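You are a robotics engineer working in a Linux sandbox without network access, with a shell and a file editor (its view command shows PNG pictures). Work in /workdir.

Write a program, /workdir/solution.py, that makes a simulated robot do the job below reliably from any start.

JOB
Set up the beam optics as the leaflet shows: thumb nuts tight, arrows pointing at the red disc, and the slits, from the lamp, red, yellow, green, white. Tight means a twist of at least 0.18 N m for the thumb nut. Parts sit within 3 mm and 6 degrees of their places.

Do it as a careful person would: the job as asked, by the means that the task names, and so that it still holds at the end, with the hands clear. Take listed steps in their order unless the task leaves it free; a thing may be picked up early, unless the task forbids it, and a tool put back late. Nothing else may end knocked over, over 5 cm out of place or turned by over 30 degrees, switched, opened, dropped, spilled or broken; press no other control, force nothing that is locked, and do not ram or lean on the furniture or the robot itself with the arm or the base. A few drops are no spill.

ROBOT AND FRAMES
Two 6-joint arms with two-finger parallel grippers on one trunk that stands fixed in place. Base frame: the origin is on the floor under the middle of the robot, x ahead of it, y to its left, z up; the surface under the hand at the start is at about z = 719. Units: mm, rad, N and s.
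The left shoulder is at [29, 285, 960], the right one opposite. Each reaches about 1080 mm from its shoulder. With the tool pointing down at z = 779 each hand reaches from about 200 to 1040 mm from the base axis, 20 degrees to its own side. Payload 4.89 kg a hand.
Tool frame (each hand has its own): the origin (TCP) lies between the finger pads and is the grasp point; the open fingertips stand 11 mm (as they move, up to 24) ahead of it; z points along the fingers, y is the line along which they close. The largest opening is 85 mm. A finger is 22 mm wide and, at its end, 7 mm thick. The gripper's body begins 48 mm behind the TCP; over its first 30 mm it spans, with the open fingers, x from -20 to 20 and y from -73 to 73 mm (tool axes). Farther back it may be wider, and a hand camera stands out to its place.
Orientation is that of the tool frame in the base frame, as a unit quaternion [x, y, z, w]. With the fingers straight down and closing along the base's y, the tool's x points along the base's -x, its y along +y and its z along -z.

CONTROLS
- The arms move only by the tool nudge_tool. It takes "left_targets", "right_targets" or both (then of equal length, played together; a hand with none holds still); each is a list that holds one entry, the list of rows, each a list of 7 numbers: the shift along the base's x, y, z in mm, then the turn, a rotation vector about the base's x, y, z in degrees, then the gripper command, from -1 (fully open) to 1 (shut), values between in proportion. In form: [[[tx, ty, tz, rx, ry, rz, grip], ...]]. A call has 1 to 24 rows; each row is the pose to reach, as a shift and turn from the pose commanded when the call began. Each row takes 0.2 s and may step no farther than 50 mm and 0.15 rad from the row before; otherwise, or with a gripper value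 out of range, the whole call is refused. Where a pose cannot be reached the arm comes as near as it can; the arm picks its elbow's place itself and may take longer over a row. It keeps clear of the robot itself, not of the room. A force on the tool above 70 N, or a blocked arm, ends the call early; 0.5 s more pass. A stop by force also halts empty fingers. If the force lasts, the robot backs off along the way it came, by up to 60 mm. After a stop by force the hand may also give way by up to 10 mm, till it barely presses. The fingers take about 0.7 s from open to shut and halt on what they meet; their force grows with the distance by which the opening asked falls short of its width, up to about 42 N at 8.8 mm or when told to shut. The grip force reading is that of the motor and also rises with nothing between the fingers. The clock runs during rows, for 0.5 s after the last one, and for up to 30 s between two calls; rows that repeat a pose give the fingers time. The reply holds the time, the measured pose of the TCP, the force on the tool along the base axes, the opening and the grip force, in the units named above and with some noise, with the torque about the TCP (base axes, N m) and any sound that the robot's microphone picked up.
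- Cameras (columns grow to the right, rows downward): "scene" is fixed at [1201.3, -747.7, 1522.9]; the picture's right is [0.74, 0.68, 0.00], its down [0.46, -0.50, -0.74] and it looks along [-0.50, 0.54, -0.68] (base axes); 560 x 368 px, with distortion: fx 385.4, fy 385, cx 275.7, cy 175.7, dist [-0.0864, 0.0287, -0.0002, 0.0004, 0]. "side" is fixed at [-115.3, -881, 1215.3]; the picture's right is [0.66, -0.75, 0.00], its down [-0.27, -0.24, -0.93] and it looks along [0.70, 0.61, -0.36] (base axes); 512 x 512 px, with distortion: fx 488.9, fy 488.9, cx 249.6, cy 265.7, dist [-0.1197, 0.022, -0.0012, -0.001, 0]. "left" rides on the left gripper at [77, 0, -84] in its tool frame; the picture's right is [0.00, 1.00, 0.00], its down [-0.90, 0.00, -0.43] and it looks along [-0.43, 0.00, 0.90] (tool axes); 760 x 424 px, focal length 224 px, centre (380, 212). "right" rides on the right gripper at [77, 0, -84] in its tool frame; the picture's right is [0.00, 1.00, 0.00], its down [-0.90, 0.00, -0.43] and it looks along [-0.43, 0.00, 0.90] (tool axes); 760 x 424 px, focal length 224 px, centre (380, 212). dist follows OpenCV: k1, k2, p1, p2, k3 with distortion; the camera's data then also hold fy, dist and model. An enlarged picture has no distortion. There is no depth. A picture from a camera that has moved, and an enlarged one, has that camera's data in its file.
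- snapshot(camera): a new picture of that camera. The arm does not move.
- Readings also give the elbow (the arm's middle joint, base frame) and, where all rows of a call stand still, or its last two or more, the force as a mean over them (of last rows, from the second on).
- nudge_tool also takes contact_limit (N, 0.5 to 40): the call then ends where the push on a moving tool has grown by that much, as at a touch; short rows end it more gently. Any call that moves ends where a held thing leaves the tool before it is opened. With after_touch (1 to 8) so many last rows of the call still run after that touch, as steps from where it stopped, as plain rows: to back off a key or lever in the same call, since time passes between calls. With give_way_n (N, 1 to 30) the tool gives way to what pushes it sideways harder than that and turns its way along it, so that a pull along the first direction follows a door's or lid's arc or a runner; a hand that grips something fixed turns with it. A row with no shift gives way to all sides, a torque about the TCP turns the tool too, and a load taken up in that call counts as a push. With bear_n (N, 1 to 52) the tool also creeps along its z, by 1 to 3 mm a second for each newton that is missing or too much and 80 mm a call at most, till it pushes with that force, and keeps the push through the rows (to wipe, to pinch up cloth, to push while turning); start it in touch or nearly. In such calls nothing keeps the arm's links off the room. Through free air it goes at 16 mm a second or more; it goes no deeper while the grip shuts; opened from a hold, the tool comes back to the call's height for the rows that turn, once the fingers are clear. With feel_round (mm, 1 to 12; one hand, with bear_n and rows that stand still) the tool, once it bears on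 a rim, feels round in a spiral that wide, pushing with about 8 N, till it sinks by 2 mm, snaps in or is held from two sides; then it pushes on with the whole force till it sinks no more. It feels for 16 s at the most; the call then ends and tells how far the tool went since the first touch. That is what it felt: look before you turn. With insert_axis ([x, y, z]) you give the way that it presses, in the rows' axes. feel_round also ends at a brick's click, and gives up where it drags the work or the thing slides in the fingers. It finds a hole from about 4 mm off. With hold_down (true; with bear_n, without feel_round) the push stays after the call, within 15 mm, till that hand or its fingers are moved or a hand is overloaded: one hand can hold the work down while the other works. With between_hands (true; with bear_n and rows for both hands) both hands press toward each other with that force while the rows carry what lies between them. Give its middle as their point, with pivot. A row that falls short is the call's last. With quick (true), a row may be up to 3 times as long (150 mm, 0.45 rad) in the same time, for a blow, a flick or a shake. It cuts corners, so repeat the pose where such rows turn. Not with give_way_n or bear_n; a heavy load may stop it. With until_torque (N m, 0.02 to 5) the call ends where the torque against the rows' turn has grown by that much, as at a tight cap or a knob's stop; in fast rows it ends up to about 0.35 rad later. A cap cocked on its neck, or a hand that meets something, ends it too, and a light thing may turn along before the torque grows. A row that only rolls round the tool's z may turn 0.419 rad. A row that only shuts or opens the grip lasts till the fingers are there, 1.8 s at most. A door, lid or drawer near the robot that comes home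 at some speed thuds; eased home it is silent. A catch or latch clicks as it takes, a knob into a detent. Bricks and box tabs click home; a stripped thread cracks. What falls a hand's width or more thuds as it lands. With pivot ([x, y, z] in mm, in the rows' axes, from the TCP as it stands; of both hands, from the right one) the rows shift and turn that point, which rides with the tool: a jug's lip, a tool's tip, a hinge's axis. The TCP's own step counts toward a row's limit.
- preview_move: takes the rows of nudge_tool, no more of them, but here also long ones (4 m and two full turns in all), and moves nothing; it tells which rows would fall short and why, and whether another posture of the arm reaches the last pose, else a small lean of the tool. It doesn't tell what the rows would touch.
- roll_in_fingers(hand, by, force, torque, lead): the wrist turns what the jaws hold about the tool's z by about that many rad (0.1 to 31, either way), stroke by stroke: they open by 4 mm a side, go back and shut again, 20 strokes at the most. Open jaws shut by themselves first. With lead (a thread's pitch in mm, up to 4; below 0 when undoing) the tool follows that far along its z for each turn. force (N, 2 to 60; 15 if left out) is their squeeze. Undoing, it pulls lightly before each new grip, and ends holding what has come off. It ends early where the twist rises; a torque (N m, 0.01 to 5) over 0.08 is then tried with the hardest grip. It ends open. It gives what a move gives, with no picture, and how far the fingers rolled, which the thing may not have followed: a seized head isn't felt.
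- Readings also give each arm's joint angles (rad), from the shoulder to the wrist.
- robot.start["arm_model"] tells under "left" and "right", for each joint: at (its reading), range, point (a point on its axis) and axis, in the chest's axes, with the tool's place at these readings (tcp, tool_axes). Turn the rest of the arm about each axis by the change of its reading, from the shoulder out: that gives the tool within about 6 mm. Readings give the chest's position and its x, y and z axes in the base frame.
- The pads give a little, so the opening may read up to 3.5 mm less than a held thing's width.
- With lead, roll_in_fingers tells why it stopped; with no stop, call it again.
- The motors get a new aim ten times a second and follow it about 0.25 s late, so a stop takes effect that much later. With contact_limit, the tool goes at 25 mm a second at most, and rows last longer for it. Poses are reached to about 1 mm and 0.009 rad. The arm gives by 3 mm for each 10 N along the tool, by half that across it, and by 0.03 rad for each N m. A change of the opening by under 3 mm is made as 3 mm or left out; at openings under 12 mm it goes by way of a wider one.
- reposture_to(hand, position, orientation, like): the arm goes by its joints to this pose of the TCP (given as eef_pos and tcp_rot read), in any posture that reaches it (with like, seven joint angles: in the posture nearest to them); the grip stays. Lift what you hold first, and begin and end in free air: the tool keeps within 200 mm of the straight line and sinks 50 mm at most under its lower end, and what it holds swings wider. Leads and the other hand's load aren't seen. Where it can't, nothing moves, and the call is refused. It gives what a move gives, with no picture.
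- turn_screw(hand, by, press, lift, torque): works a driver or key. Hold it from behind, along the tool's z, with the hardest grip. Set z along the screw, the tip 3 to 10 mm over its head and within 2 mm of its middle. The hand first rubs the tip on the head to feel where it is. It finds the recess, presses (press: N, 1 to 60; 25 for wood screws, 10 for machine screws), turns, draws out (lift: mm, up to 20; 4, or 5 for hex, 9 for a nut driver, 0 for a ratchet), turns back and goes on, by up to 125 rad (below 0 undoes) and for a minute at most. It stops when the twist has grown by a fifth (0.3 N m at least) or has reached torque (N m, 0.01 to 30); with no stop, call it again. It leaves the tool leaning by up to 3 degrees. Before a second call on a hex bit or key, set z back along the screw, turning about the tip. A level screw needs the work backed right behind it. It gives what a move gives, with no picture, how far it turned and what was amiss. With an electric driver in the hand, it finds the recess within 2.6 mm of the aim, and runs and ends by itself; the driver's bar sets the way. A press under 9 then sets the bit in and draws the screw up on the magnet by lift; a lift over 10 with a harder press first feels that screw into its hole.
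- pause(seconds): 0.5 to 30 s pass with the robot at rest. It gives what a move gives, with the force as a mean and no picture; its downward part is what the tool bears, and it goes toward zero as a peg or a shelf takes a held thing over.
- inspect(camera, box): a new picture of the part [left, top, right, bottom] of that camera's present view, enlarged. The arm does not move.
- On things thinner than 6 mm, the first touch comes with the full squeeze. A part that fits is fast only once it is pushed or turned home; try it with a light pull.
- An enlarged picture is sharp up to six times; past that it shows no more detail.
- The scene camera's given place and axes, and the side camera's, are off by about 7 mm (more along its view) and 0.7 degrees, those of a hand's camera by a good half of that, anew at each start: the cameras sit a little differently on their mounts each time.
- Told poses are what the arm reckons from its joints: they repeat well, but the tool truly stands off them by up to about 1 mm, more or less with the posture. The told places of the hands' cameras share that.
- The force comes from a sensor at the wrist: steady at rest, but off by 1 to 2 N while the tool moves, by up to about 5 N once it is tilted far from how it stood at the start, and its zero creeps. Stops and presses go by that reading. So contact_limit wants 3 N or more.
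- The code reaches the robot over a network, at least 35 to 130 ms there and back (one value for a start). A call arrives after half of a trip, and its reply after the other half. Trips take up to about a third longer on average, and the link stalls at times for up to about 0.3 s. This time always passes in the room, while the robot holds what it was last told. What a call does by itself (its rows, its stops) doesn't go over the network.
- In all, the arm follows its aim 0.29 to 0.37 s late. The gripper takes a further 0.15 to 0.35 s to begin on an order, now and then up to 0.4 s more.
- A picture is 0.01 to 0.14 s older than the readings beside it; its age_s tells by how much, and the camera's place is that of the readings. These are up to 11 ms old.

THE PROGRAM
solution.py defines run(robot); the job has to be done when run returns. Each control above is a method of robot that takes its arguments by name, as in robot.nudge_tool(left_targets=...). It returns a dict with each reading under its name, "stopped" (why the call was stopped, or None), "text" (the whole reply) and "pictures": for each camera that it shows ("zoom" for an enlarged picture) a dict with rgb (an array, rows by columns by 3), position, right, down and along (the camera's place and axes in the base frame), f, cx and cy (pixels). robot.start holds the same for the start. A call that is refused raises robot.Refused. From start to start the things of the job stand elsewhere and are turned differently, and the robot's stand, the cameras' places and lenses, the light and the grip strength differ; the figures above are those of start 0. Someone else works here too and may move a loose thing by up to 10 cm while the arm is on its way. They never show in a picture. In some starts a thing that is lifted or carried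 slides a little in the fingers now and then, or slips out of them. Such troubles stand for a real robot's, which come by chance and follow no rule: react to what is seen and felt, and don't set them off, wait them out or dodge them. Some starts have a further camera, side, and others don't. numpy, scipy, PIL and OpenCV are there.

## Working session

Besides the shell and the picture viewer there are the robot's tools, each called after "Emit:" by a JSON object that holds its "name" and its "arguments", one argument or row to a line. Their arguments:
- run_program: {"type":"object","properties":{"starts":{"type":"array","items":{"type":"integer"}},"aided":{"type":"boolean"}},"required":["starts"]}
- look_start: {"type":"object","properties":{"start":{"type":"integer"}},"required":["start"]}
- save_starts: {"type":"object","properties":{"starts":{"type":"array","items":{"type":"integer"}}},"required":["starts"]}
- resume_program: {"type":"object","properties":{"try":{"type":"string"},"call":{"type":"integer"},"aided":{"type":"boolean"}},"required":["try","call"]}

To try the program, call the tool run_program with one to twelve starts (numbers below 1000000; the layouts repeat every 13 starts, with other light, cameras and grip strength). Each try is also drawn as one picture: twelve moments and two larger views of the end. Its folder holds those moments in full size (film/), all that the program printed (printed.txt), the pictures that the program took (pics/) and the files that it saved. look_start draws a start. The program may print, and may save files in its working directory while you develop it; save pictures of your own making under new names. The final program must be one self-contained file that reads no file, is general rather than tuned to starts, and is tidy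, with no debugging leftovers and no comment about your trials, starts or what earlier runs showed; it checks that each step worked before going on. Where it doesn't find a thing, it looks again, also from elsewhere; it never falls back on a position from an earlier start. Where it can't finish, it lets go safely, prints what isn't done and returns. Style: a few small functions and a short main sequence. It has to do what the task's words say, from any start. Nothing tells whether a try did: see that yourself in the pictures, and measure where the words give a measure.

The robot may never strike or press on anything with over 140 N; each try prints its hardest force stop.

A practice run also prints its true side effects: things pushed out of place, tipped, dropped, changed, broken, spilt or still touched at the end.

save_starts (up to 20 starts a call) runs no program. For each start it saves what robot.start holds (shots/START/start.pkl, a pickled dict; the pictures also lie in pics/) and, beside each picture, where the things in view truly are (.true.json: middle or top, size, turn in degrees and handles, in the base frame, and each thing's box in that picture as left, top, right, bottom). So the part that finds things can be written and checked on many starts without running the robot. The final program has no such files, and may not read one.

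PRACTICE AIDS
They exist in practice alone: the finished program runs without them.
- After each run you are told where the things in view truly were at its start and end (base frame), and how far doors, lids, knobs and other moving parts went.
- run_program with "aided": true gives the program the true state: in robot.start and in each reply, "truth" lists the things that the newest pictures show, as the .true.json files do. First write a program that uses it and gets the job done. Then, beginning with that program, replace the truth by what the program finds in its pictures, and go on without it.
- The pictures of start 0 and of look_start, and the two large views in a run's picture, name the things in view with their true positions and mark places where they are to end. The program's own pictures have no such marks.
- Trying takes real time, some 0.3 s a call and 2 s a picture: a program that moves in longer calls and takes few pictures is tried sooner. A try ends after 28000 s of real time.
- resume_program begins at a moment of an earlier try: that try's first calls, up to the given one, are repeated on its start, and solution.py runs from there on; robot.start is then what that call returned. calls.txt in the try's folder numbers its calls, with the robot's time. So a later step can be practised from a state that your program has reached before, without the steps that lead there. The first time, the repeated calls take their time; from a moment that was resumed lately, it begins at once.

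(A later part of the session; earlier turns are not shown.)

```bash
cd /workdir && ls -la . dev data runs && cat dev/p1_geom.py
```

```text
.:
total 60
drwxr-xr-x  8 agent agent  4096 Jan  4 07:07 .
drwxr-xr-x 22 root  root   4096 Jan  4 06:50 ..
drwxr-xr-x  4 agent agent  4096 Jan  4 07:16 data
drwxr-xr-x  2 agent agent  4096 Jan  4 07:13 dev
drwxr-xr-x  2 agent agent  4096 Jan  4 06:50 pics
drwxr-xr-x 18 agent agent  4096 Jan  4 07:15 runs
drwxr-xr-x 35 agent agent  4096 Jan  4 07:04 shots
-rw-r--r--  1 agent agent   576 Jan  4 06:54 showtruth.py
-rw-r--r--  1 agent agent 19522 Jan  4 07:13 solution.py
drwxr-xr-x  3 agent agent  4096 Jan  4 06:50 start0

data:
total 417576
drwxr-xr-x 4 agent agent     4096 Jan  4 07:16 .
drwxr-xr-x 8 agent agent     4096 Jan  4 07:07 ..
drwxr-xr-x 2 agent agent     4096 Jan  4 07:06 parts0
drwxr-xr-x 2 agent agent     4096 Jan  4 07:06 rail0
-rw-r--r-- 1 agent agent 32889812 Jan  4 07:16 survey1.pkl
-rw-r--r-- 1 agent agent 32889812 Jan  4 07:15 survey10.pkl
-rw-r--r-- 1 agent agent 32889812 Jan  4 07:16 survey11.pkl
-rw-r--r-- 1 agent agent 32889812 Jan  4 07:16 survey12.pkl
-rw-r--r-- 1 agent agent 32889812 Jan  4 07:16 survey13.pkl
-rw-r--r-- 1 agent agent 32889812 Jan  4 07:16 survey2.pkl
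-rw-r--r-- 1 agent agent 32889812 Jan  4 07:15 survey3.pkl
-rw-r--r-- 1 agent agent 32889812 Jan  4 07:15 survey4.pkl
-rw-r--r-- 1 agent agent 32889812 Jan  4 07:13 survey5.pkl
-rw-r--r-- 1 agent agent 32889812 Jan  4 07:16 survey6.pkl
-rw-r--r-- 1 agent agent 32889812 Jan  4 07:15 survey7.pkl
-rw-r--r-- 1 agent agent 32889812 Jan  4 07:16 survey8.pkl
-rw-r--r-- 1 agent agent 32889812 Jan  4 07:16 survey9.pkl

dev:
total 52
drwxr-xr-x 2 agent agent 4096 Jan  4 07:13 .
drwxr-xr-x 8 agent agent 4096 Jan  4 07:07 ..
-rw-r--r-- 1 agent agent 2128 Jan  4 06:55 base.py
-rw-r--r-- 1 agent agent 1863 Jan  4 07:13 main_survey.py
-rw-r--r-- 1 agent agent 4174 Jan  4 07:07 meas.py
-rw-r--r-- 1 agent agent  542 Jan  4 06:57 mont.py
-rw-r--r-- 1 agent agent 9396 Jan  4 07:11 p1_geom.py
-rw-r--r-- 1 agent agent  952 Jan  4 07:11 p2_vision.py
-rw-r--r-- 1 agent agent 7311 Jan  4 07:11 p3_arm.py

runs:
total 72
drwxr-xr-x 18 agent agent 4096 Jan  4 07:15 .
drwxr-xr-x  8 agent agent 4096 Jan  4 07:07 ..
drwxr-xr-x  4 agent agent 4096 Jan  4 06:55 002_start0
drwxr-xr-x  4 agent agent 4096 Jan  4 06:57 003_start0
drwxr-xr-x  4 agent agent 4096 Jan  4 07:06 005_start0
drwxr-xr-x  4 agent agent 4096 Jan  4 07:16 006_start5
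drwxr-xr-x  4 agent agent 4096 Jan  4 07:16 007_start1
drwxr-xr-x  4 agent agent 4096 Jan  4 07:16 007_start10
drwxr-xr-x  4 agent agent 4096 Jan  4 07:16 007_start11
drwxr-xr-x  4 agent agent 4096 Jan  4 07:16 007_start12
drwxr-xr-x  4 agent agent 4096 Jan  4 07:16 007_start13
drwxr-xr-x  4 agent agent 4096 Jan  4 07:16 007_start2
drwxr-xr-x  4 agent agent 4096 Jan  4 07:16 007_start3
drwxr-xr-x  4 agent agent 4096 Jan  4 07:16 007_start4
drwxr-xr-x  4 agent agent 4096 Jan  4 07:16 007_start6
drwxr-xr-x  4 agent agent 4096 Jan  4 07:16 007_start7
drwxr-xr-x  4 agent agent 4096 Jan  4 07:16 007_start8
drwxr-xr-x  4 agent agent 4096 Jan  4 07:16 007_start9
"""Sets up the beam optics on their rail, in the order of the leaflet.

Parts are found by fitting edge models to pictures from the hand cameras. A small planner picks the arm
and the grasp, with a stop on the table where a part has to be turned over or passed to the other arm.
Lengths are in mm and angles in degrees; a pose is a 4 x 4 matrix.
"""
import itertools
from dataclasses import dataclass, field
from functools import cached_property, lru_cache

import cv2
import numpy as np
from numpy.linalg import inv, norm
from scipy import ndimage
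from scipy.spatial import ConvexHull
from scipy.spatial.transform import Rotation

X, Y, Z = np.eye(3)


class Trouble(Exception):
    """A step did not work out."""


# ---------------------------------------------------------------- poses

def shift(*offset):
    T = np.eye(4)
    T[:3, 3] = np.ravel(offset)
    return T


def spin(rotvec, about=(0, 0, 0)):
    """A turn by a rotation vector in degrees, about a point."""
    T = np.eye(4)
    T[:3, :3] = cv2.Rodrigues(np.radians(np.asarray(rotvec, float)))[0]
    T[:3, 3] = about - T[:3, :3] @ about
    return T


def placed(T, position):
    return shift(position - T[:3, 3]) @ T


def apply(T, points):
    return np.asarray(points) @ T[:3, :3].T + T[:3, 3]


def unit(v):
    return v / np.maximum(norm(v, axis=-1, keepdims=True), 1e-9)


def turn_between(A, B):
    """The rotation vector that takes pose A's axes to pose B's."""
    return Rotation.from_matrix(B[:3, :3] @ A[:3, :3].T).as_rotvec(degrees=True)


def angle(a, b):
    return np.degrees(np.arctan2(norm(np.cross(a, b)), np.dot(a, b)))


def swing(a, b):
    """The shortest rotation vector that takes direction a to direction b."""
    return unit(np.cross(a, b) + 1e-8 * X) * angle(a, b)


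# ---------------------------------------------------------------- shapes

class Solid:
    """A convex body."""

    def __init__(self, corners, planes=None):
        self.corners = np.asarray(corners, float)
        self.planes = np.unique(ConvexHull(corners).equations.round(4), axis=0) if planes is None else planes

    def moved(self, T, scale):
        normals = self.planes[:, :3] @ T[:3, :3].T
        planes = np.column_stack([normals, self.planes[:, 3] * scale - normals @ T[:3, 3]])
        return Solid(apply(T, self.corners * scale), planes)

    def distance(self, points):
        return (points @ self.planes[:, :3].T + self.planes[:, 3]).max(-1)

    def hides(self, points, eye, margin):
        near = points @ self.planes[:, :3].T + self.planes[:, 3] - margin
        rate = eye @ self.planes[:, :3].T + self.planes[:, 3] - margin - near
        crossing = -near / np.where(rate == 0, 1e-9, rate)
        enter, leave = np.where(rate < 0, crossing, 0).max(1), np.where(rate < 0, 1, crossing).min(1)
        return np.maximum(enter, 0) < np.minimum(leave, 1)


@dataclass
class Shape:
    """Solids, and samples of their edges: point, direction and, along a round wall, the wall's normal."""
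    solids: list = field(default_factory=list)
    edges: np.ndarray = field(default_factory=lambda: np.zeros((0, 9)))

    def __add__(self, other):
        return Shape(self.solids + other.solids, np.vstack([self.edges, other.edges]))

    def moved(self, T=np.eye(4), scale=1.0):
        R, e = T[:3, :3], self.edges
        return Shape([s.moved(T, scale) for s in self.solids],
                     np.hstack([apply(T, e[:, :3] * scale), e[:, 3:6] @ R.T, e[:, 6:] @ R.T]))

    def corners(self):
        return np.vstack([s.corners for s in self.solids])

    def distance(self, points):
        return np.min([s.distance(points) for s in self.solids], axis=0)

    def hides(self, points, eye, margin):
        hidden = np.zeros(len(points), bool)
        for solid in self.solids:
            hidden |= solid.hides(points, eye, margin)
        return hidden

    def edges_seen(self, eye):
        sight = unit(eye - self.edges[:, :3])
        edges = self.edges[(abs((sight * self.edges[:, 6:]).sum(1)) < np.sin(np.pi / SIDES))
                           & (abs((sight * self.edges[:, 3:6]).sum(1)) < 0.95)]
        return edges[~self.hides(edges[:, :3], eye, -0.15)]


SIDES = 32


def line(a, b, normal=(0, 0, 0), step=2.0):
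    a, b = np.asarray(a, float), np.asarray(b, float)
    count = int(norm(b - a) / step)
    along = (np.arange(count)[:, None] + 0.5) / max(count, 1)
    return Shape([], np.hstack([a + along * (b - a), np.tile([*unit(b - a), *normal], (count, 1))]))


def outline(corners, step=2.0):
    return sum((line(a, b, step=step) for a, b in zip(corners, np.roll(corners, -1, 0))), Shape())


def rectangle(length, width, z, x=0.0):
    return np.array([[x + i * length / 2, j * width / 2, z] for i, j in ((1, 1), (-1, 1), (-1, -1), (1, -1))])


def polygon(radius, z, x=0.0, sides=SIDES):
    a = np.arange(sides) * 2 * np.pi / sides
    return np.column_stack([x + radius * np.cos(a), radius * np.sin(a), np.full(sides, z)])


def circle(radius, z, x=0.0):
    count = max(16, int(radius * 3.5))
    tangents = np.cross(Z, polygon(1, 0, 0, count))
    return Shape([], np.hstack([polygon(radius, z, x, count), tangents, np.zeros((count, 3))]))


def block(length, width, low, high, x=0.0, bevel=0.0):
    """A box whose top edges may be bevelled."""
    rings = [rectangle(length, width, low, x), rectangle(length, width, high - bevel, x)]
    if bevel:
        rings.append(rectangle(length - 2 * bevel, width - 2 * bevel, high, x))
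    edges = [outline(ring) for ring in rings] + [line(a, b) for a, b in zip(*rings[:2])]
    return sum(edges, Shape([Solid(np.vstack(rings))]))


def drum(radius, low, high, x=0.0, bevel=0.0):
    """An upright cylinder whose top edge may be bevelled."""
    rings = [(radius, low), (radius, high - bevel)] + ([(radius - bevel, high)] if bevel else [])
    corners = [polygon(r, z, x) for r, z in rings]
    edges = [circle(r, z, x) for r, z in rings] + [line(*wall) for wall in zip(*corners[:2], polygon(1, 0))]
    return sum(edges, Shape([Solid(np.vstack(corners))]))


def on_face(drawing, x, z):
    """Stands a flat drawing up on the face at x, with its middle at height z."""
    return drawing.moved(shift(x, 0, z) @ spin(90 * Y))


def both_ends(shape):
    return shape + shape.moved(spin(180 * Z))


# ---------------------------------------------------------------- the kit, drawn at scale 1

RAIL_HEIGHT, KEY_X, STUD_X, STUD_TOP, SOCKET_X = 21.5, 124, 72, 25.5, 235
HOLE_X, POCKET_X, SLOT_X, TAB, HOUSING_TOP = 51.5, -51.5, (-23.5, 2.5), 9.5, 48


def rail_shape():
    """The origin is the middle of the top face; x runs from the lamp to the sensor, y toward the leaflet."""
    plate = Shape(block(530, 72, -RAIL_HEIGHT, 0).solids) + outline(rectangle(529.6, 71.6, 0), 4)
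    socket = block(49.2, 53.4, 0, 13, SOCKET_X, 1) + outline(rectangle(43, 47.1, 13, SOCKET_X))
    end = socket + block(128, 12, 0, 4, KEY_X, 1) + drum(2.95, 4, STUD_TOP, STUD_X, 0.6)
    return plate + both_ends(end) + drum(16, 0, 11.4) + circle(8.7, 11.4)


def housing_shape():
    side = np.array([(-67.5, 22, 0), (67.5, 22, 0), (67.5, 22, TAB), (12.5, 22, TAB), (12.5, 22, HOUSING_TOP),
                     (-67.5, 22, HOUSING_TOP)])
    edges = [outline(side), outline(side - 44 * Y), circle(3.4, TAB, HOLE_X)]
    edges += [line(corner, corner - 44 * Y) for corner in side]
    edges += [outline(rectangle(22, 31, HOUSING_TOP, POCKET_X), 4)]
    edges += [outline(rectangle(4, 31, HOUSING_TOP, x), 4) for x in SLOT_X]
    return sum(edges, Shape((block(80, 44, 0, HOUSING_TOP, -27.5) + block(135, 44, 0, TAB)).solids))


def nut_shape():
    return drum(13, 6, 22, bevel=0.4) + drum(8.5, 0, 6) + circle(3.5, 22) + circle(3.5, 0)


def collimator_shape():
    return block(20, 30, 0, 50, bevel=0.6) + both_ends(on_face(outline(rectangle(18, 20, 0)), 10, 13))


def card_shape(slit):
    """The head comes first: it is the solid that has the card's colour."""
    return block(12, 30, 32, 54) + block(3, 30, 0, 32) + both_ends(on_face(outline(rectangle(slit, 14, 0)), 1.5, 13))


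def lamp_shape():
    half = [(1.6, 9.2), (1.6, 3.1), (-14.5, 3.1)]
    arrow = [(x, y, 62) for x, y in [(16, 0)] + half + [(x, -y) for x, y in half[::-1]]]
    return block(40, 44, 0, 62, bevel=1.5) + outline(arrow) + on_face(circle(9, 0) + circle(6.5, 0), 21, 34)


def table_shape():
    return drum(29, 11, 25) + drum(7.5, 0, 11) + circle(26.4, 25)


def disc_shape():
    return drum(25, 0, 12) + circle(12.5, 12)


def fingertip(opening):
    """How far the fingertips stand ahead of the TCP: they swing on parallel links."""
    return np.sqrt(57.15 ** 2 - (opening / 2 - 5.2) ** 2) - 32.6


@lru_cache(None)
def hand_shape(opening):
    """Pads, finger backs, linkage, body, camera and wrist in the tool frame, each with eight corners."""
    def box(xs, ys, zs):
        return Solid(list(itertools.product(xs, ys, zs)))
    half, tip = opening / 2, fingertip(opening)
    finger = [box((-11, 11), (half, half + 7), (tip - 38, tip)), box((-8, 8), (half + 7, half + 13), (tip - 42, tip - 6))]
    links = Solid([(i * x, j * y, z) for i in (-1, 1) for j in (-1, 1)
                   for x, y, z in ((23, 60 + 0.3 * half, tip - 96), (15, half + 30, tip - 42))])
    body = [box((-56, 40), (-42, 42), (-130, -73)), box((40, 100), (-16, 16), (-130, -81)),
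            box((-42, 42), (-42, 42), (-300, -130))]
    return both_ends(Shape(finger)) + Shape([links] + body)
```

```bash
cd /workdir && cat dev/p2_vision.py dev/p3_arm.py dev/main_survey.py && cat dev/meas.py
```

```text
# ---------------------------------------------------------------- pictures

HUES = {"red": (325, 375), "orange": (0, 34), "yellow": (24, 68), "green": (85, 152), "teal": (150, 198),
        "blue": (200, 255)}


def camera_pose(picture):
    axes = np.column_stack([picture["right"], picture["down"], picture["along"]])
    return shift(picture["position"]) @ spin(Rotation.from_matrix(axes).as_rotvec(degrees=True))


class View:
    """A picture from a hand's camera, with that hand as something that may be in the way."""

    def __init__(self, picture, arm):
        self.arm, self.told, self.tool = arm, camera_pose(picture), arm.pose()
        self.f, self.centre = picture["f"], np.array([picture["cx"], picture["cy"]]) - 0.5
        self.image = cv2.GaussianBlur(np.float32(picture["rgb"]), (0, 0), 0.8)
        self.size = np.array(self.image.shape[1::-1])
        self.opening = round(arm.read("opening"))
        self.rgb=picture['rgb']


# ---------------------------------------------------------------- arms

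class Link:
    """The robot and its newest readings."""

    def __init__(self, robot):
        self.robot, self.state = robot, dict(robot.start)

    def __call__(self, control, **arguments):
        reply = getattr(self.robot, control)(**arguments)
        self.state.update(reply)
        return reply


class Arm:
    def __init__(self, link, name):
        self.link, self.name = link, name
        model = link.state["arm_model"][name]
        point, across = np.array(model["point"]), np.array(model["axis"][1])
        self.base = point[0] + link.state["chest position"]
        self.offset = (point[6] - point[0]) @ across
        self.upper, self.fore = (norm(np.cross(point[b] - point[a], across)) for a, b in ((1, 3), (3, 4)))
        self.wrist = abs((point[6] - point[5]) @ model["axis"][5])
        self.hand = abs((model["tcp"] - point[5]) @ model["axis"][6])
        self.camera = inv(self.pose()) @ camera_pose(link.state["pictures"][name])
        self.mount = np.eye(4)
        self.asked = 85.0

    def read(self, reading):
        return self.link.state[f"{self.name}_{reading}"]

    def pose(self):
        return shift(self.read("eef_pos")) @ spin(Rotation.from_quat(self.read("tcp_rot")).as_rotvec(degrees=True))

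    def wrist_of(self, T):
        """For tool poses: the wrist's place, the arm's forward direction, and the tool's x at zero roll."""
        z = T[..., :3, 2]
        centre = T[..., :3, 3] - self.hand * z - self.base
        radius = np.maximum(norm(centre[..., :2], axis=-1), 150)
        heading = np.arctan2(centre[..., 1], centre[..., 0]) - np.arcsin(self.offset / radius)
        forward = np.stack([np.cos(heading), np.sin(heading), 0 * heading], -1)
        back = unit(np.cross(np.cross(Z, forward), z))
        return centre + self.wrist * back, forward, back

    def roll(self, T):
        back = self.wrist_of(T)[2]
        return np.degrees(np.arctan2(-(T[..., :3, 1] * back).sum(-1), (T[..., :3, 0] * back).sum(-1)))

    def slack(self, T):
        """How far tool poses are from the arm being stretched out, and from its being folded up."""
        wrist, forward, _ = self.wrist_of(T)
        return self.upper + self.fore - 6 - norm(np.cross(wrist, np.cross(Z, forward)), axis=-1), \
            (wrist * forward).sum(-1) - 215

    def reaches(self, T):
        return (np.minimum(*self.slack(T)) > 0) & (abs(self.roll(T)) < 166)

    def limbs(self, T):
        """Points along the middle of the wrist and the forearm."""
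        wrist, forward, back = self.wrist_of(T)
        across = np.cross(Z, forward)
        end = wrist - self.offset * across
        span = np.minimum(norm(end, axis=-1, keepdims=True), self.upper + self.fore - 1)
        along = (span ** 2 + self.upper ** 2 - self.fore ** 2) / (2 * span)
        elbow = along * unit(end) + np.sqrt(np.maximum(self.upper ** 2 - along ** 2, 0)) * np.cross(unit(end), across)
        points = [wrist - 50 * back, wrist, (wrist + end) / 2] + [end + k * (elbow - end) for k in (0, 0.15, 0.3, 0.5)]
        return self.base + np.stack(points, -2)

    def route(self, start, goal, corners):
        """Dense poses through some corners; the tool turns between the first and the last of them."""
        stops = np.array([start[:3, 3], *corners, goal[:3, 3]])
        legs = norm(np.diff(stops[1:-1], axis=0), axis=1) + 1
        share = np.concatenate([[0, 0], np.cumsum(legs) / legs.sum(), [1]])
        at, index = np.linspace(0, len(stops) - 1, 120 * (len(stops) - 1) + 1), np.arange(len(stops))
        k = np.interp(at, index, share)[:, None]
        T = np.tile(np.eye(4), (len(at), 1, 1))
        T[:, :3, 3] = np.column_stack([np.interp(at, index, column) for column in stops.T])
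        T[:, :3, 2] = unit((1 - k) * start[:3, 2] + k * goal[:3, 2])
        stretched, folded = (np.minimum(s - min(s[0], s[-1], 0), 0) for s in self.slack(T))
        T[:, :3, 3] += (1.1 * stretched - folded)[:, None] * self.wrist_of(T)[1]
        roll, back = np.radians((1 - k) * self.roll(start) + k * self.roll(goal)), self.wrist_of(T)[2]
        T[:, :3, 0] = np.cos(roll) * back + np.sin(roll) * np.cross(T[:, :3, 2], back)
        T[:, :3, 1] = np.cross(T[:, :3, 2], T[:, :3, 0])
        return T

    def play(self, rows, **options):
        """Moves through poses, one per row. Returns why it was stopped, or None."""
        for first in range(0, len(rows), 24):
            now = self.pose()
            targets = [[*(T[:3, 3] - now[:3, 3]), *turn_between(now, T), 1 - self.asked / 42.5]
                       for T in rows[first:first + 24]]
            reply = self.link("nudge_tool", **{f"{self.name}_targets": [np.round(targets, 3).tolist()]}, **options)
            if reply["stopped"]:
                return reply["stopped"]
        return None

    def follow(self, route, step=42.0):
        """Plays a dense route in rows of even effort."""
        turns = Rotation.from_matrix(route[1:, :3, :3] @ route[:-1, :3, :3].transpose(0, 2, 1)).magnitude()
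        effort = np.cumsum(np.maximum(norm(np.diff(route[:, :3, 3], axis=0), axis=1) / step, turns / 0.1))
        marks = np.linspace(0, effort[-1], int(effort[-1]) + 2)[1:-1]
        return self.play([*route[1 + np.searchsorted(effort, marks)], route[-1]])

    def move(self, goal, step=25.0, turn=7.0, **options):
        """Goes straight to a pose nearby, by so many mm and degrees a row."""
        now = self.pose()
        way, rotvec = goal[:3, 3] - now[:3, 3], turn_between(now, goal)
        count = int(max(norm(way) / step, norm(rotvec) / turn)) + 1
        shares = np.arange(1, count + 1) / count
        return self.play([shift(k * way) @ spin(k * rotvec, now[:3, 3]) @ now for k in shares], **options)

    def grip(self, opening):
        self.asked = float(np.clip(opening, 0, 85))
        self.play([self.pose()] * 3)
        return self.read("opening")

    def picture(self, points=None):
        """A view from the hand's camera, enlarged to some points if there are any."""
        if points is None:
            return View(self.link("snapshot", camera=self.name)["pictures"][self.name], self)
        whole = self.link.robot.start["pictures"][self.name]
        size = np.array(whole["rgb"].shape[1::-1])
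        local = apply(inv(self.pose() @ self.camera @ self.mount), points)
        pixels = np.clip(local[:, :2] / np.maximum(local[:, 2:], 10) * whole["f"] + (whole["cx"], whole["cy"]), 0, size)
        half = size / 2 * np.clip((np.ptp(pixels, axis=0) / size).max(), 1 / 6, 1)
        middle = np.clip((pixels.min(0) + pixels.max(0)) / 2, half, size - half)
        box = np.round([*(middle - half), *(middle + half)]).astype(int).tolist()
        return View(self.link("inspect", camera=self.name, box=box)["pictures"]["zoom"], self)

    def aimed(self, eye, target, roll=0.0, above=12.0):
        """The tool pose that has the camera at eye, with the target some degrees above the picture's middle."""
        along = unit(target - eye)
        outward = apply(spin(roll * Z), unit((target - self.base) * (1, 1, 0)))
        right = unit(np.cross(outward, along))
        T = shift(eye)
        T[:3, :3] = np.column_stack([right, np.cross(along, right), along])
        return T @ spin(-above * X) @ inv(self.camera)

import pickle,time
def run(robot):
    link=Link(robot); arms=[Arm(link,'left'),Arm(link,'right')]
    tr={t['name']:t for t in robot.start['truth']}
    r=tr['optics rail']; rail=shift(*r['centre'][:2],r['foot_top_z'][0]+21)@spin(Z*r['yaw']); tz=r['foot_top_z'][0]
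    rec=[]; truth={}
    def go(a,T):
        now=a.pose(); z=max(now[2,3],T[2,3])
        st=a.follow(a.route(now,T,[[*now[:2,3],z],[*T[:2,3],z]]))
        e=a.pose()[:3,3]-T[:3,3]
        if st or norm(e)>3: print('ERR',a.name,st,e,T[:3,3],link.state['text'][-400:])
    def shot(a,tag,pts=None):
        v=a.picture(pts); rec.append((tag,a.name,list(link.state['pictures'].values())[0],a.pose()))
        for t in link.state.get('truth',[]): truth[(t['name'],tuple(t['centre']))]=t
    def look(a,t,eye,size,tag,roll=0):
        for k in range(12):
            T=a.aimed(eye+20*k*unit((a.base-eye)*(1,1,0)),t,roll)
            if a.reaches(T): break
            T=a.aimed(eye-20*k*unit((a.base-eye)*(1,1,0)),t,roll)
            if a.reaches(T): break
        else: print('noreach',t); return
        go(a,T); shot(a,tag,t+polygon(size,0))
    park=lambda a:go(a,shift(420,1.45*a.base[1],1060)@spin(180*Y))
    for a in arms:
        go(a,shift(600,0.55*a.base[1],1080)@spin(165*Y)); shot(a,'over')
    for a,sg in zip(arms,(-1,1)):
        park(arms[0] if a is arms[1] else arms[1])
        for (u,du,dv,h,roll) in [(150,0,-200,230,0),(150,0,-60,300,0),(150,140,-110,260,70),(150,-140,-110,260,-70),(60,0,-150,330,0)]:
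            t=apply(rail,[sg*u,0,0]); look(a,t,apply(rail,[sg*u+du,dv,h]),130,'cal',roll)
        for i,u in enumerate((100,300,500)):
            for v in ((-340,-200,-60)+((80,) if u>200 else ()))[::(1 if i%2 else -1)]:
                t=apply(rail,[sg*u+40,v,-21]); look(a,t,t+[-30,0,400],150,'survey')
    pickle.dump((rec,list(truth.values())),open('survey.pkl','wb'))
exec(open('/workdir/dev/p1_geom.py').read())
import json,glob
np.set_printoptions(precision=2,suppress=True,linewidth=200)
class V:
    def __init__(s,f,hand):
        j=json.load(open(f[:-4]+'.json')); s.name=f; s.hand=hand
        s.rgb=cv2.imread(f)[:,:,::-1].copy(); s.f=j['f']; s.c=np.array([j['cx'],j['cy']])
        s.told=np.eye(4); M=np.column_stack([j['right'],j['down'],j['along']]); u,_,vt=np.linalg.svd(M); s.told[:3,:3]=u@vt; s.told[:3,3]=j['position']
        s.T=s.told.copy(); s.img=cv2.GaussianBlur(s.rgb.astype(np.float32),(0,0),0.7)
    def project(s,P):
        q=apply(inv(s.T),P); return q[:,:2]/q[:,2:]*s.f+s.c-OFF,q[:,2]
    def ray(s,uv): return unit(np.c_[(np.atleast_2d(uv)-s.c+OFF)/s.f,np.ones(len(np.atleast_2d(uv)))]@s.T[:3,:3].T)
OFF=0.5
def tri(*obs):
    A=np.zeros((3,3));b=np.zeros(3)
    for v,uv in obs:
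        d=v.ray(np.array(uv,float))[0]; M=np.eye(3)-np.outer(d,d); A+=M; b+=M@v.T[:3,3]
    return np.linalg.solve(A,b)
def found(v,shape,reach):
    """edge pixels near the model's edges"""
    e=shape.edges_seen(v.T[:3,3]); uv,z=v.project(e[:,:3])
    ok=(z>20)&(uv[:,0]>5)&(uv[:,0]<754)&(uv[:,1]>5)&(uv[:,1]<418)
    e,uv,z=e[ok],uv[ok],z[ok]
    if not len(e): return e,uv,uv,z
    t=unit(v.project(e[:,:3]+0.1*e[:,3:6])[0]-uv); n=t[:,::-1]*[1,-1]
    R=max(3,int(reach*v.f/np.median(z))+1); k=np.arange(-R-1,R+2)
    pr=0
    for o in(-1.5,0,1.5):
        q=(uv[:,None]+k[None,:,None]*n[:,None]+o*t[:,None]).astype(np.float32)
        pr=pr+cv2.remap(v.img,q[...,0],q[...,1],cv2.INTER_LINEAR,borderMode=cv2.BORDER_REPLICATE)/3
    g=norm(pr[:,2:]-pr[:,:-2],axis=2)/2
    pk=(g[:,1:-1]>g[:,:-2])&(g[:,1:-1]>=g[:,2:])&(g[:,1:-1]>3)
    d=k[2:-2]+0.5*(g[:,:-2]-g[:,2:])/np.minimum(g[:,:-2]-2*g[:,1:-1]+g[:,2:],-1e-6)
    sc=pk*np.sqrt(g[:,1:-1])*np.exp(-(np.clip(d,-99,99)/(R*0.7))**2)
    i=sc.argmax(1); ar=np.arange(len(i)); ok=sc[ar,i]>0
    return e[ok],(uv+d[ar,i][:,None]*n)[ok],n[ok],z[ok]
def draw(v,shape):
    im=v.rgb[:,:,::-1].copy(); im=cv2.resize(im,None,fx=2,fy=2,interpolation=cv2.INTER_CUBIC)
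    e=shape.edges_seen(v.T[:3,3]); uv,z=v.project(e[:,:3])
    for p in uv[z>10]:
        if abs(p).max()<5000: cv2.circle(im,tuple(((p*2+0.5)*16).astype(int)),20,(255,0,255),-1,cv2.LINE_AA,4)
    return im
from scipy.spatial import cKDTree
def solve(build,par,views,fix,free_fix=(),reaches=(4,3,2,2,1.2,1.2,.8,.6,.6),frozen=(),prior=0.02):
    names=[k for k in par if k not in frozen]; p0=dict(par)
    for reach in reaches:
        for v in views: v.T=v.told@fix[v.hand]
        sh=build(par); var=[]
        for k in names:
            q=dict(par); q[k]+=1e-3; s2=build(q)
            if len(s2.edges)!=len(sh.edges): q[k]-=2e-3; s2=build(q); var.append((s2.edges[:,:3]-sh.edges[:,:3])/-1e-3 if len(s2.edges)==len(sh.edges) else sh.edges[:,:3]*0)
            else: var.append((s2.edges[:,:3]-sh.edges[:,:3])/1e-3)
        tree=cKDTree(sh.edges[:,:6]); Js=[];rs=[]
        for v in views:
            e,uv,n,z=found(v,sh,reach)
            if not len(e): continue
            idx=tree.query(e[:,:6])[1]
            N=unit(np.cross(v.ray(uv),e[:,3:6])); rel=e[:,:3]-v.T[:3,3]; r=(N*rel).sum(1)
            J=[(N*d[idx]).sum(1) for d in var]
            for h in free_fix:
                C=-np.c_[np.cross(rel,N)@v.T[:3,:3]*np.pi/180,N@v.T[:3,:3]]*(v.hand==h); J+=list(C.T)
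            Js.append(np.array(J).T); rs.append(r)
        J=np.vstack(Js); r=np.concatenate(rs); x=np.zeros(J.shape[1])
        for _ in range(6):
            w=1/(1+((r+J@x)/(reach*0.35))**2)**2
            x=-np.linalg.solve(J.T@(J*w[:,None])+prior*np.eye(len(x)),J.T@(w*r))
        for k,d in zip(names,x): par[k]+=d
        for i,h in enumerate(free_fix):
            d=x[len(names)+6*i:][:6]; fix[h]=fix[h]@shift(d[3:])@spin(d[:3])
    for v in views: v.T=v.told@fix[v.hand]
    print('n',len(r),'med',np.median(abs(r)).round(3),'per view',np.array([np.median(abs(q)) for q in rs]))
    print({k:round(float(x),2) for k,x in par.items()})
    for h in free_fix: print(h,turn_between(np.eye(4),fix[h]),fix[h][:3,3])
    return build(par)
def P(p): return shift(p['x'],p['y'],p['z'])@spin(Z*p['yaw'])@spin([p.get('rx',0),p.get('ry',0),0])
```

View /workdir/start0/pics/000_scene.png

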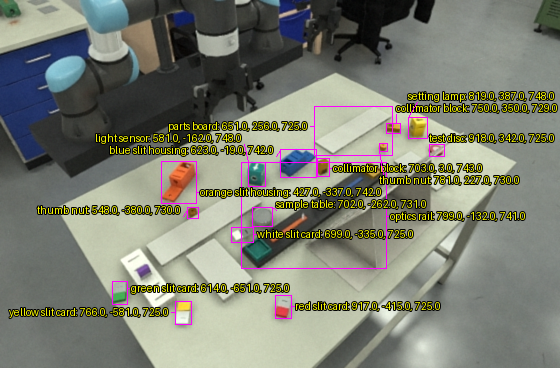

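```bash
cd /workdir && cat dev/mont.py showtruth.py && python showtruth.py 0 && cat > /tmp/v.py <<'E'
import pickle,cv2,numpy as np,sys
rec,truth=pickle.load(open(f'data/survey{sys.argv[1]}.pkl','rb'))
ims=[cv2.resize(r[2]['rgb'][:,:,::-1],None,fx=.42,fy=.42,interpolation=cv2.INTER_AREA) for r in rec]
while len(ims)%5: ims.append(ims[0]*0)
cv2.imwrite('/tmp/m.png',np.vstack([np.hstack(ims[i:i+5]) for i in range(0,len(ims),5)]))
E
python /tmp/v.py 13
```

```text
import sys,cv2,numpy as np
out=sys.argv[1]; cols=int(sys.argv[2]); sc=float(sys.argv[3]); fs=sys.argv[4:]
ims=[cv2.imread(f) for f in fs]
h=max(i.shape[0] for i in ims); w=max(i.shape[1] for i in ims)
rows=-(-len(ims)//cols)
M=np.zeros((rows*h,cols*w,3),np.uint8)
for k,(i,f) in enumerate(zip(ims,fs)):
    i=i.copy(); cv2.putText(i,'/'.join(f.split('/')[-3:])[-40:],(5,18),0,0.55,(255,0,255),2)
    M[k//cols*h:k//cols*h+i.shape[0],k%cols*w:k%cols*w+i.shape[1]]=i
cv2.imwrite(out,cv2.resize(M,None,fx=sc,fy=sc,interpolation=cv2.INTER_AREA))
import json,glob,sys,pickle
for s in sys.argv[1:]:
    th={}
    for f in glob.glob(f'shots/{s}/pics/*.true.json'):
        for t in json.load(open(f))['things']:
            th[(t['name'],tuple(t['centre']))]=t
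    st=pickle.load(open(f'shots/{s}/start.pkl','rb'))
    print('==',s,list(st['pictures']),st['left_eef_pos'],st['right_eef_pos'])
    for k in sorted(th):
        t=th[k]; print('  ',t['name'].ljust(22),t['centre'],t['size'],t['yaw'],t['tilt'],t['foot_top_z'],{a:b for a,b in t.items() if a not in('name','centre','size','yaw','tilt','foot_top_z','box')} or '')
== 0 ['scene', 'right', 'left', 'side'] [532.6, 175.2, 1026.5] [646.7, -303.9, 1060.6]
   blue slit housing      [623.0, -19.0, 742.0] [127.0, 41.0, 45.0] 90.0 0 [719.0, 764.0] 
   collimator block       [703.0, 3.0, 743.0] [19.0, 28.0, 47.0] 162.0 0 [719.0, 766.0] 
   collimator block       [750.0, 350.0, 729.0] [19.0, 28.0, 47.0] 22.0 90 [719.0, 738.0] 
   green slit card        [614.0, -651.0, 725.0] [11.0, 28.0, 51.0] -33.0 90 [719.0, 731.0] 
   light sensor           [581.0, -162.0, 748.0] [38.0, 41.0, 58.0] -63.0 0 [719.0, 778.0] 
   optics rail            [799.0, -132.0, 741.0] [498.0, 68.0, 44.0] -96.0 0 [719.0, 763.0] 
   orange slit housing    [427.0, -337.0, 742.0] [127.0, 41.0, 45.0] -68.0 0 [719.0, 764.0] 
   parts board            [651.0, 256.0, 725.0] [323.0, 82.0, 11.0] -95.0 0 [719.0, 730.0] 
   red slit card          [917.0, -415.0, 725.0] [11.0, 28.0, 51.0] -61.0 90 [719.0, 731.0] 
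   sample table           [702.0, -262.0, 731.0] [55.0, 55.0, 24.0] -91.0 0 [719.0, 743.0] 
   setting lamp           [819.0, 387.0, 748.0] [38.0, 41.0, 58.0] -131.0 0 [719.0, 778.0] 
   test disc              [918.0, 342.0, 725.0] [47.0, 47.0, 11.0] -37.0 0 [719.0, 731.0] 
   thumb nut              [548.0, -380.0, 730.0] [24.0, 24.0, 21.0] 21.0 0 [719.0, 740.0] 
   thumb nut              [781.0, 227.0, 730.0] [24.0, 24.0, 21.0] -17.0 0 [719.0, 740.0] 
   white slit card        [699.0, -335.0, 725.0] [11.0, 28.0, 51.0] -106.0 90 [719.0, 731.0] 
   yellow slit card       [766.0, -581.0, 725.0] [11.0, 28.0, 51.0] 135.0 90 [719.0, 731.0] 
```

View /tmp/m.png

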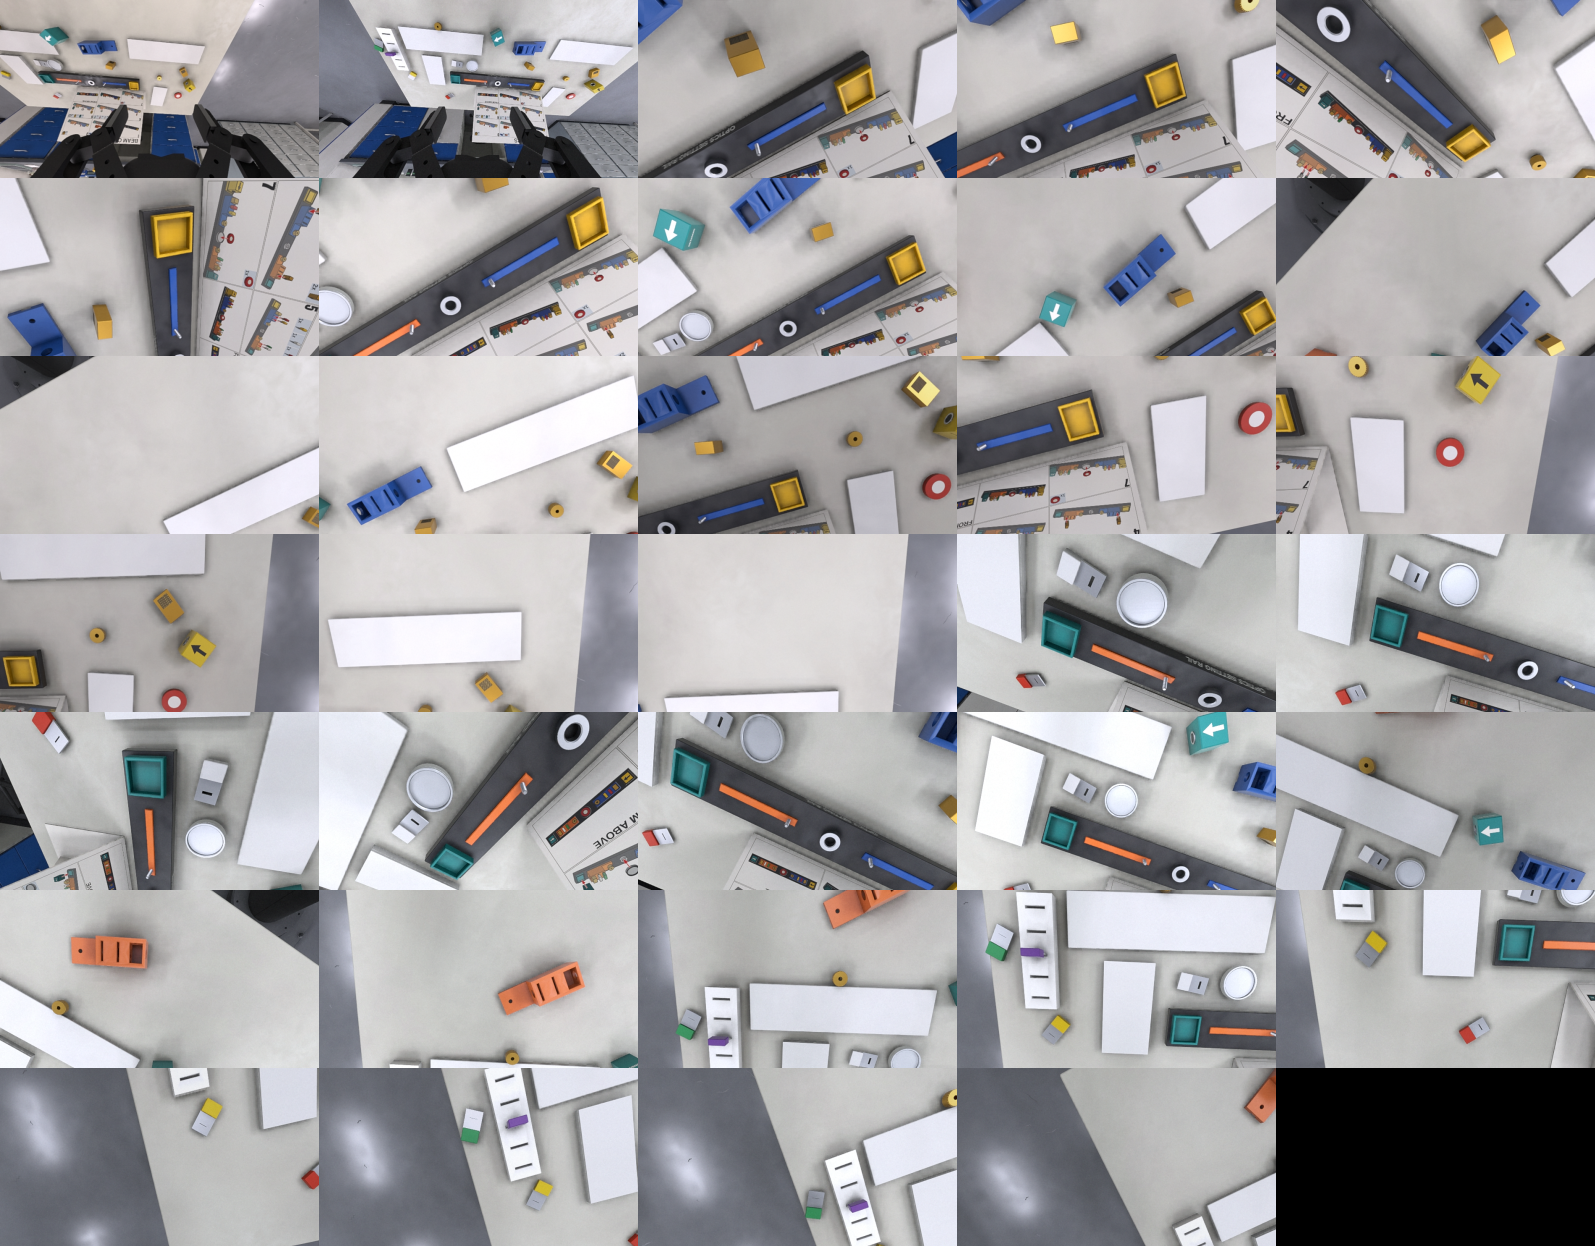

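```bash
cd /workdir && cat > /tmp/v2.py <<'E'
import pickle,cv2,numpy as np,sys
ims=[]
for k in range(1,14):
    rec,truth=pickle.load(open(f'data/survey{k}.pkl','rb'))
    im=rec[1][2]['rgb'][:330,80:700,::-1].copy(); cv2.putText(im,str(k),(5,25),0,1,(255,0,255),2); ims.append(im)
while len(ims)%3: ims.append(ims[0]*0)
cv2.imwrite('/tmp/m.png',np.vstack([np.hstack(ims[i:i+3]) for i in range(0,len(ims),3)]))
E
python /tmp/v2.py
```

```text
(no output)
```

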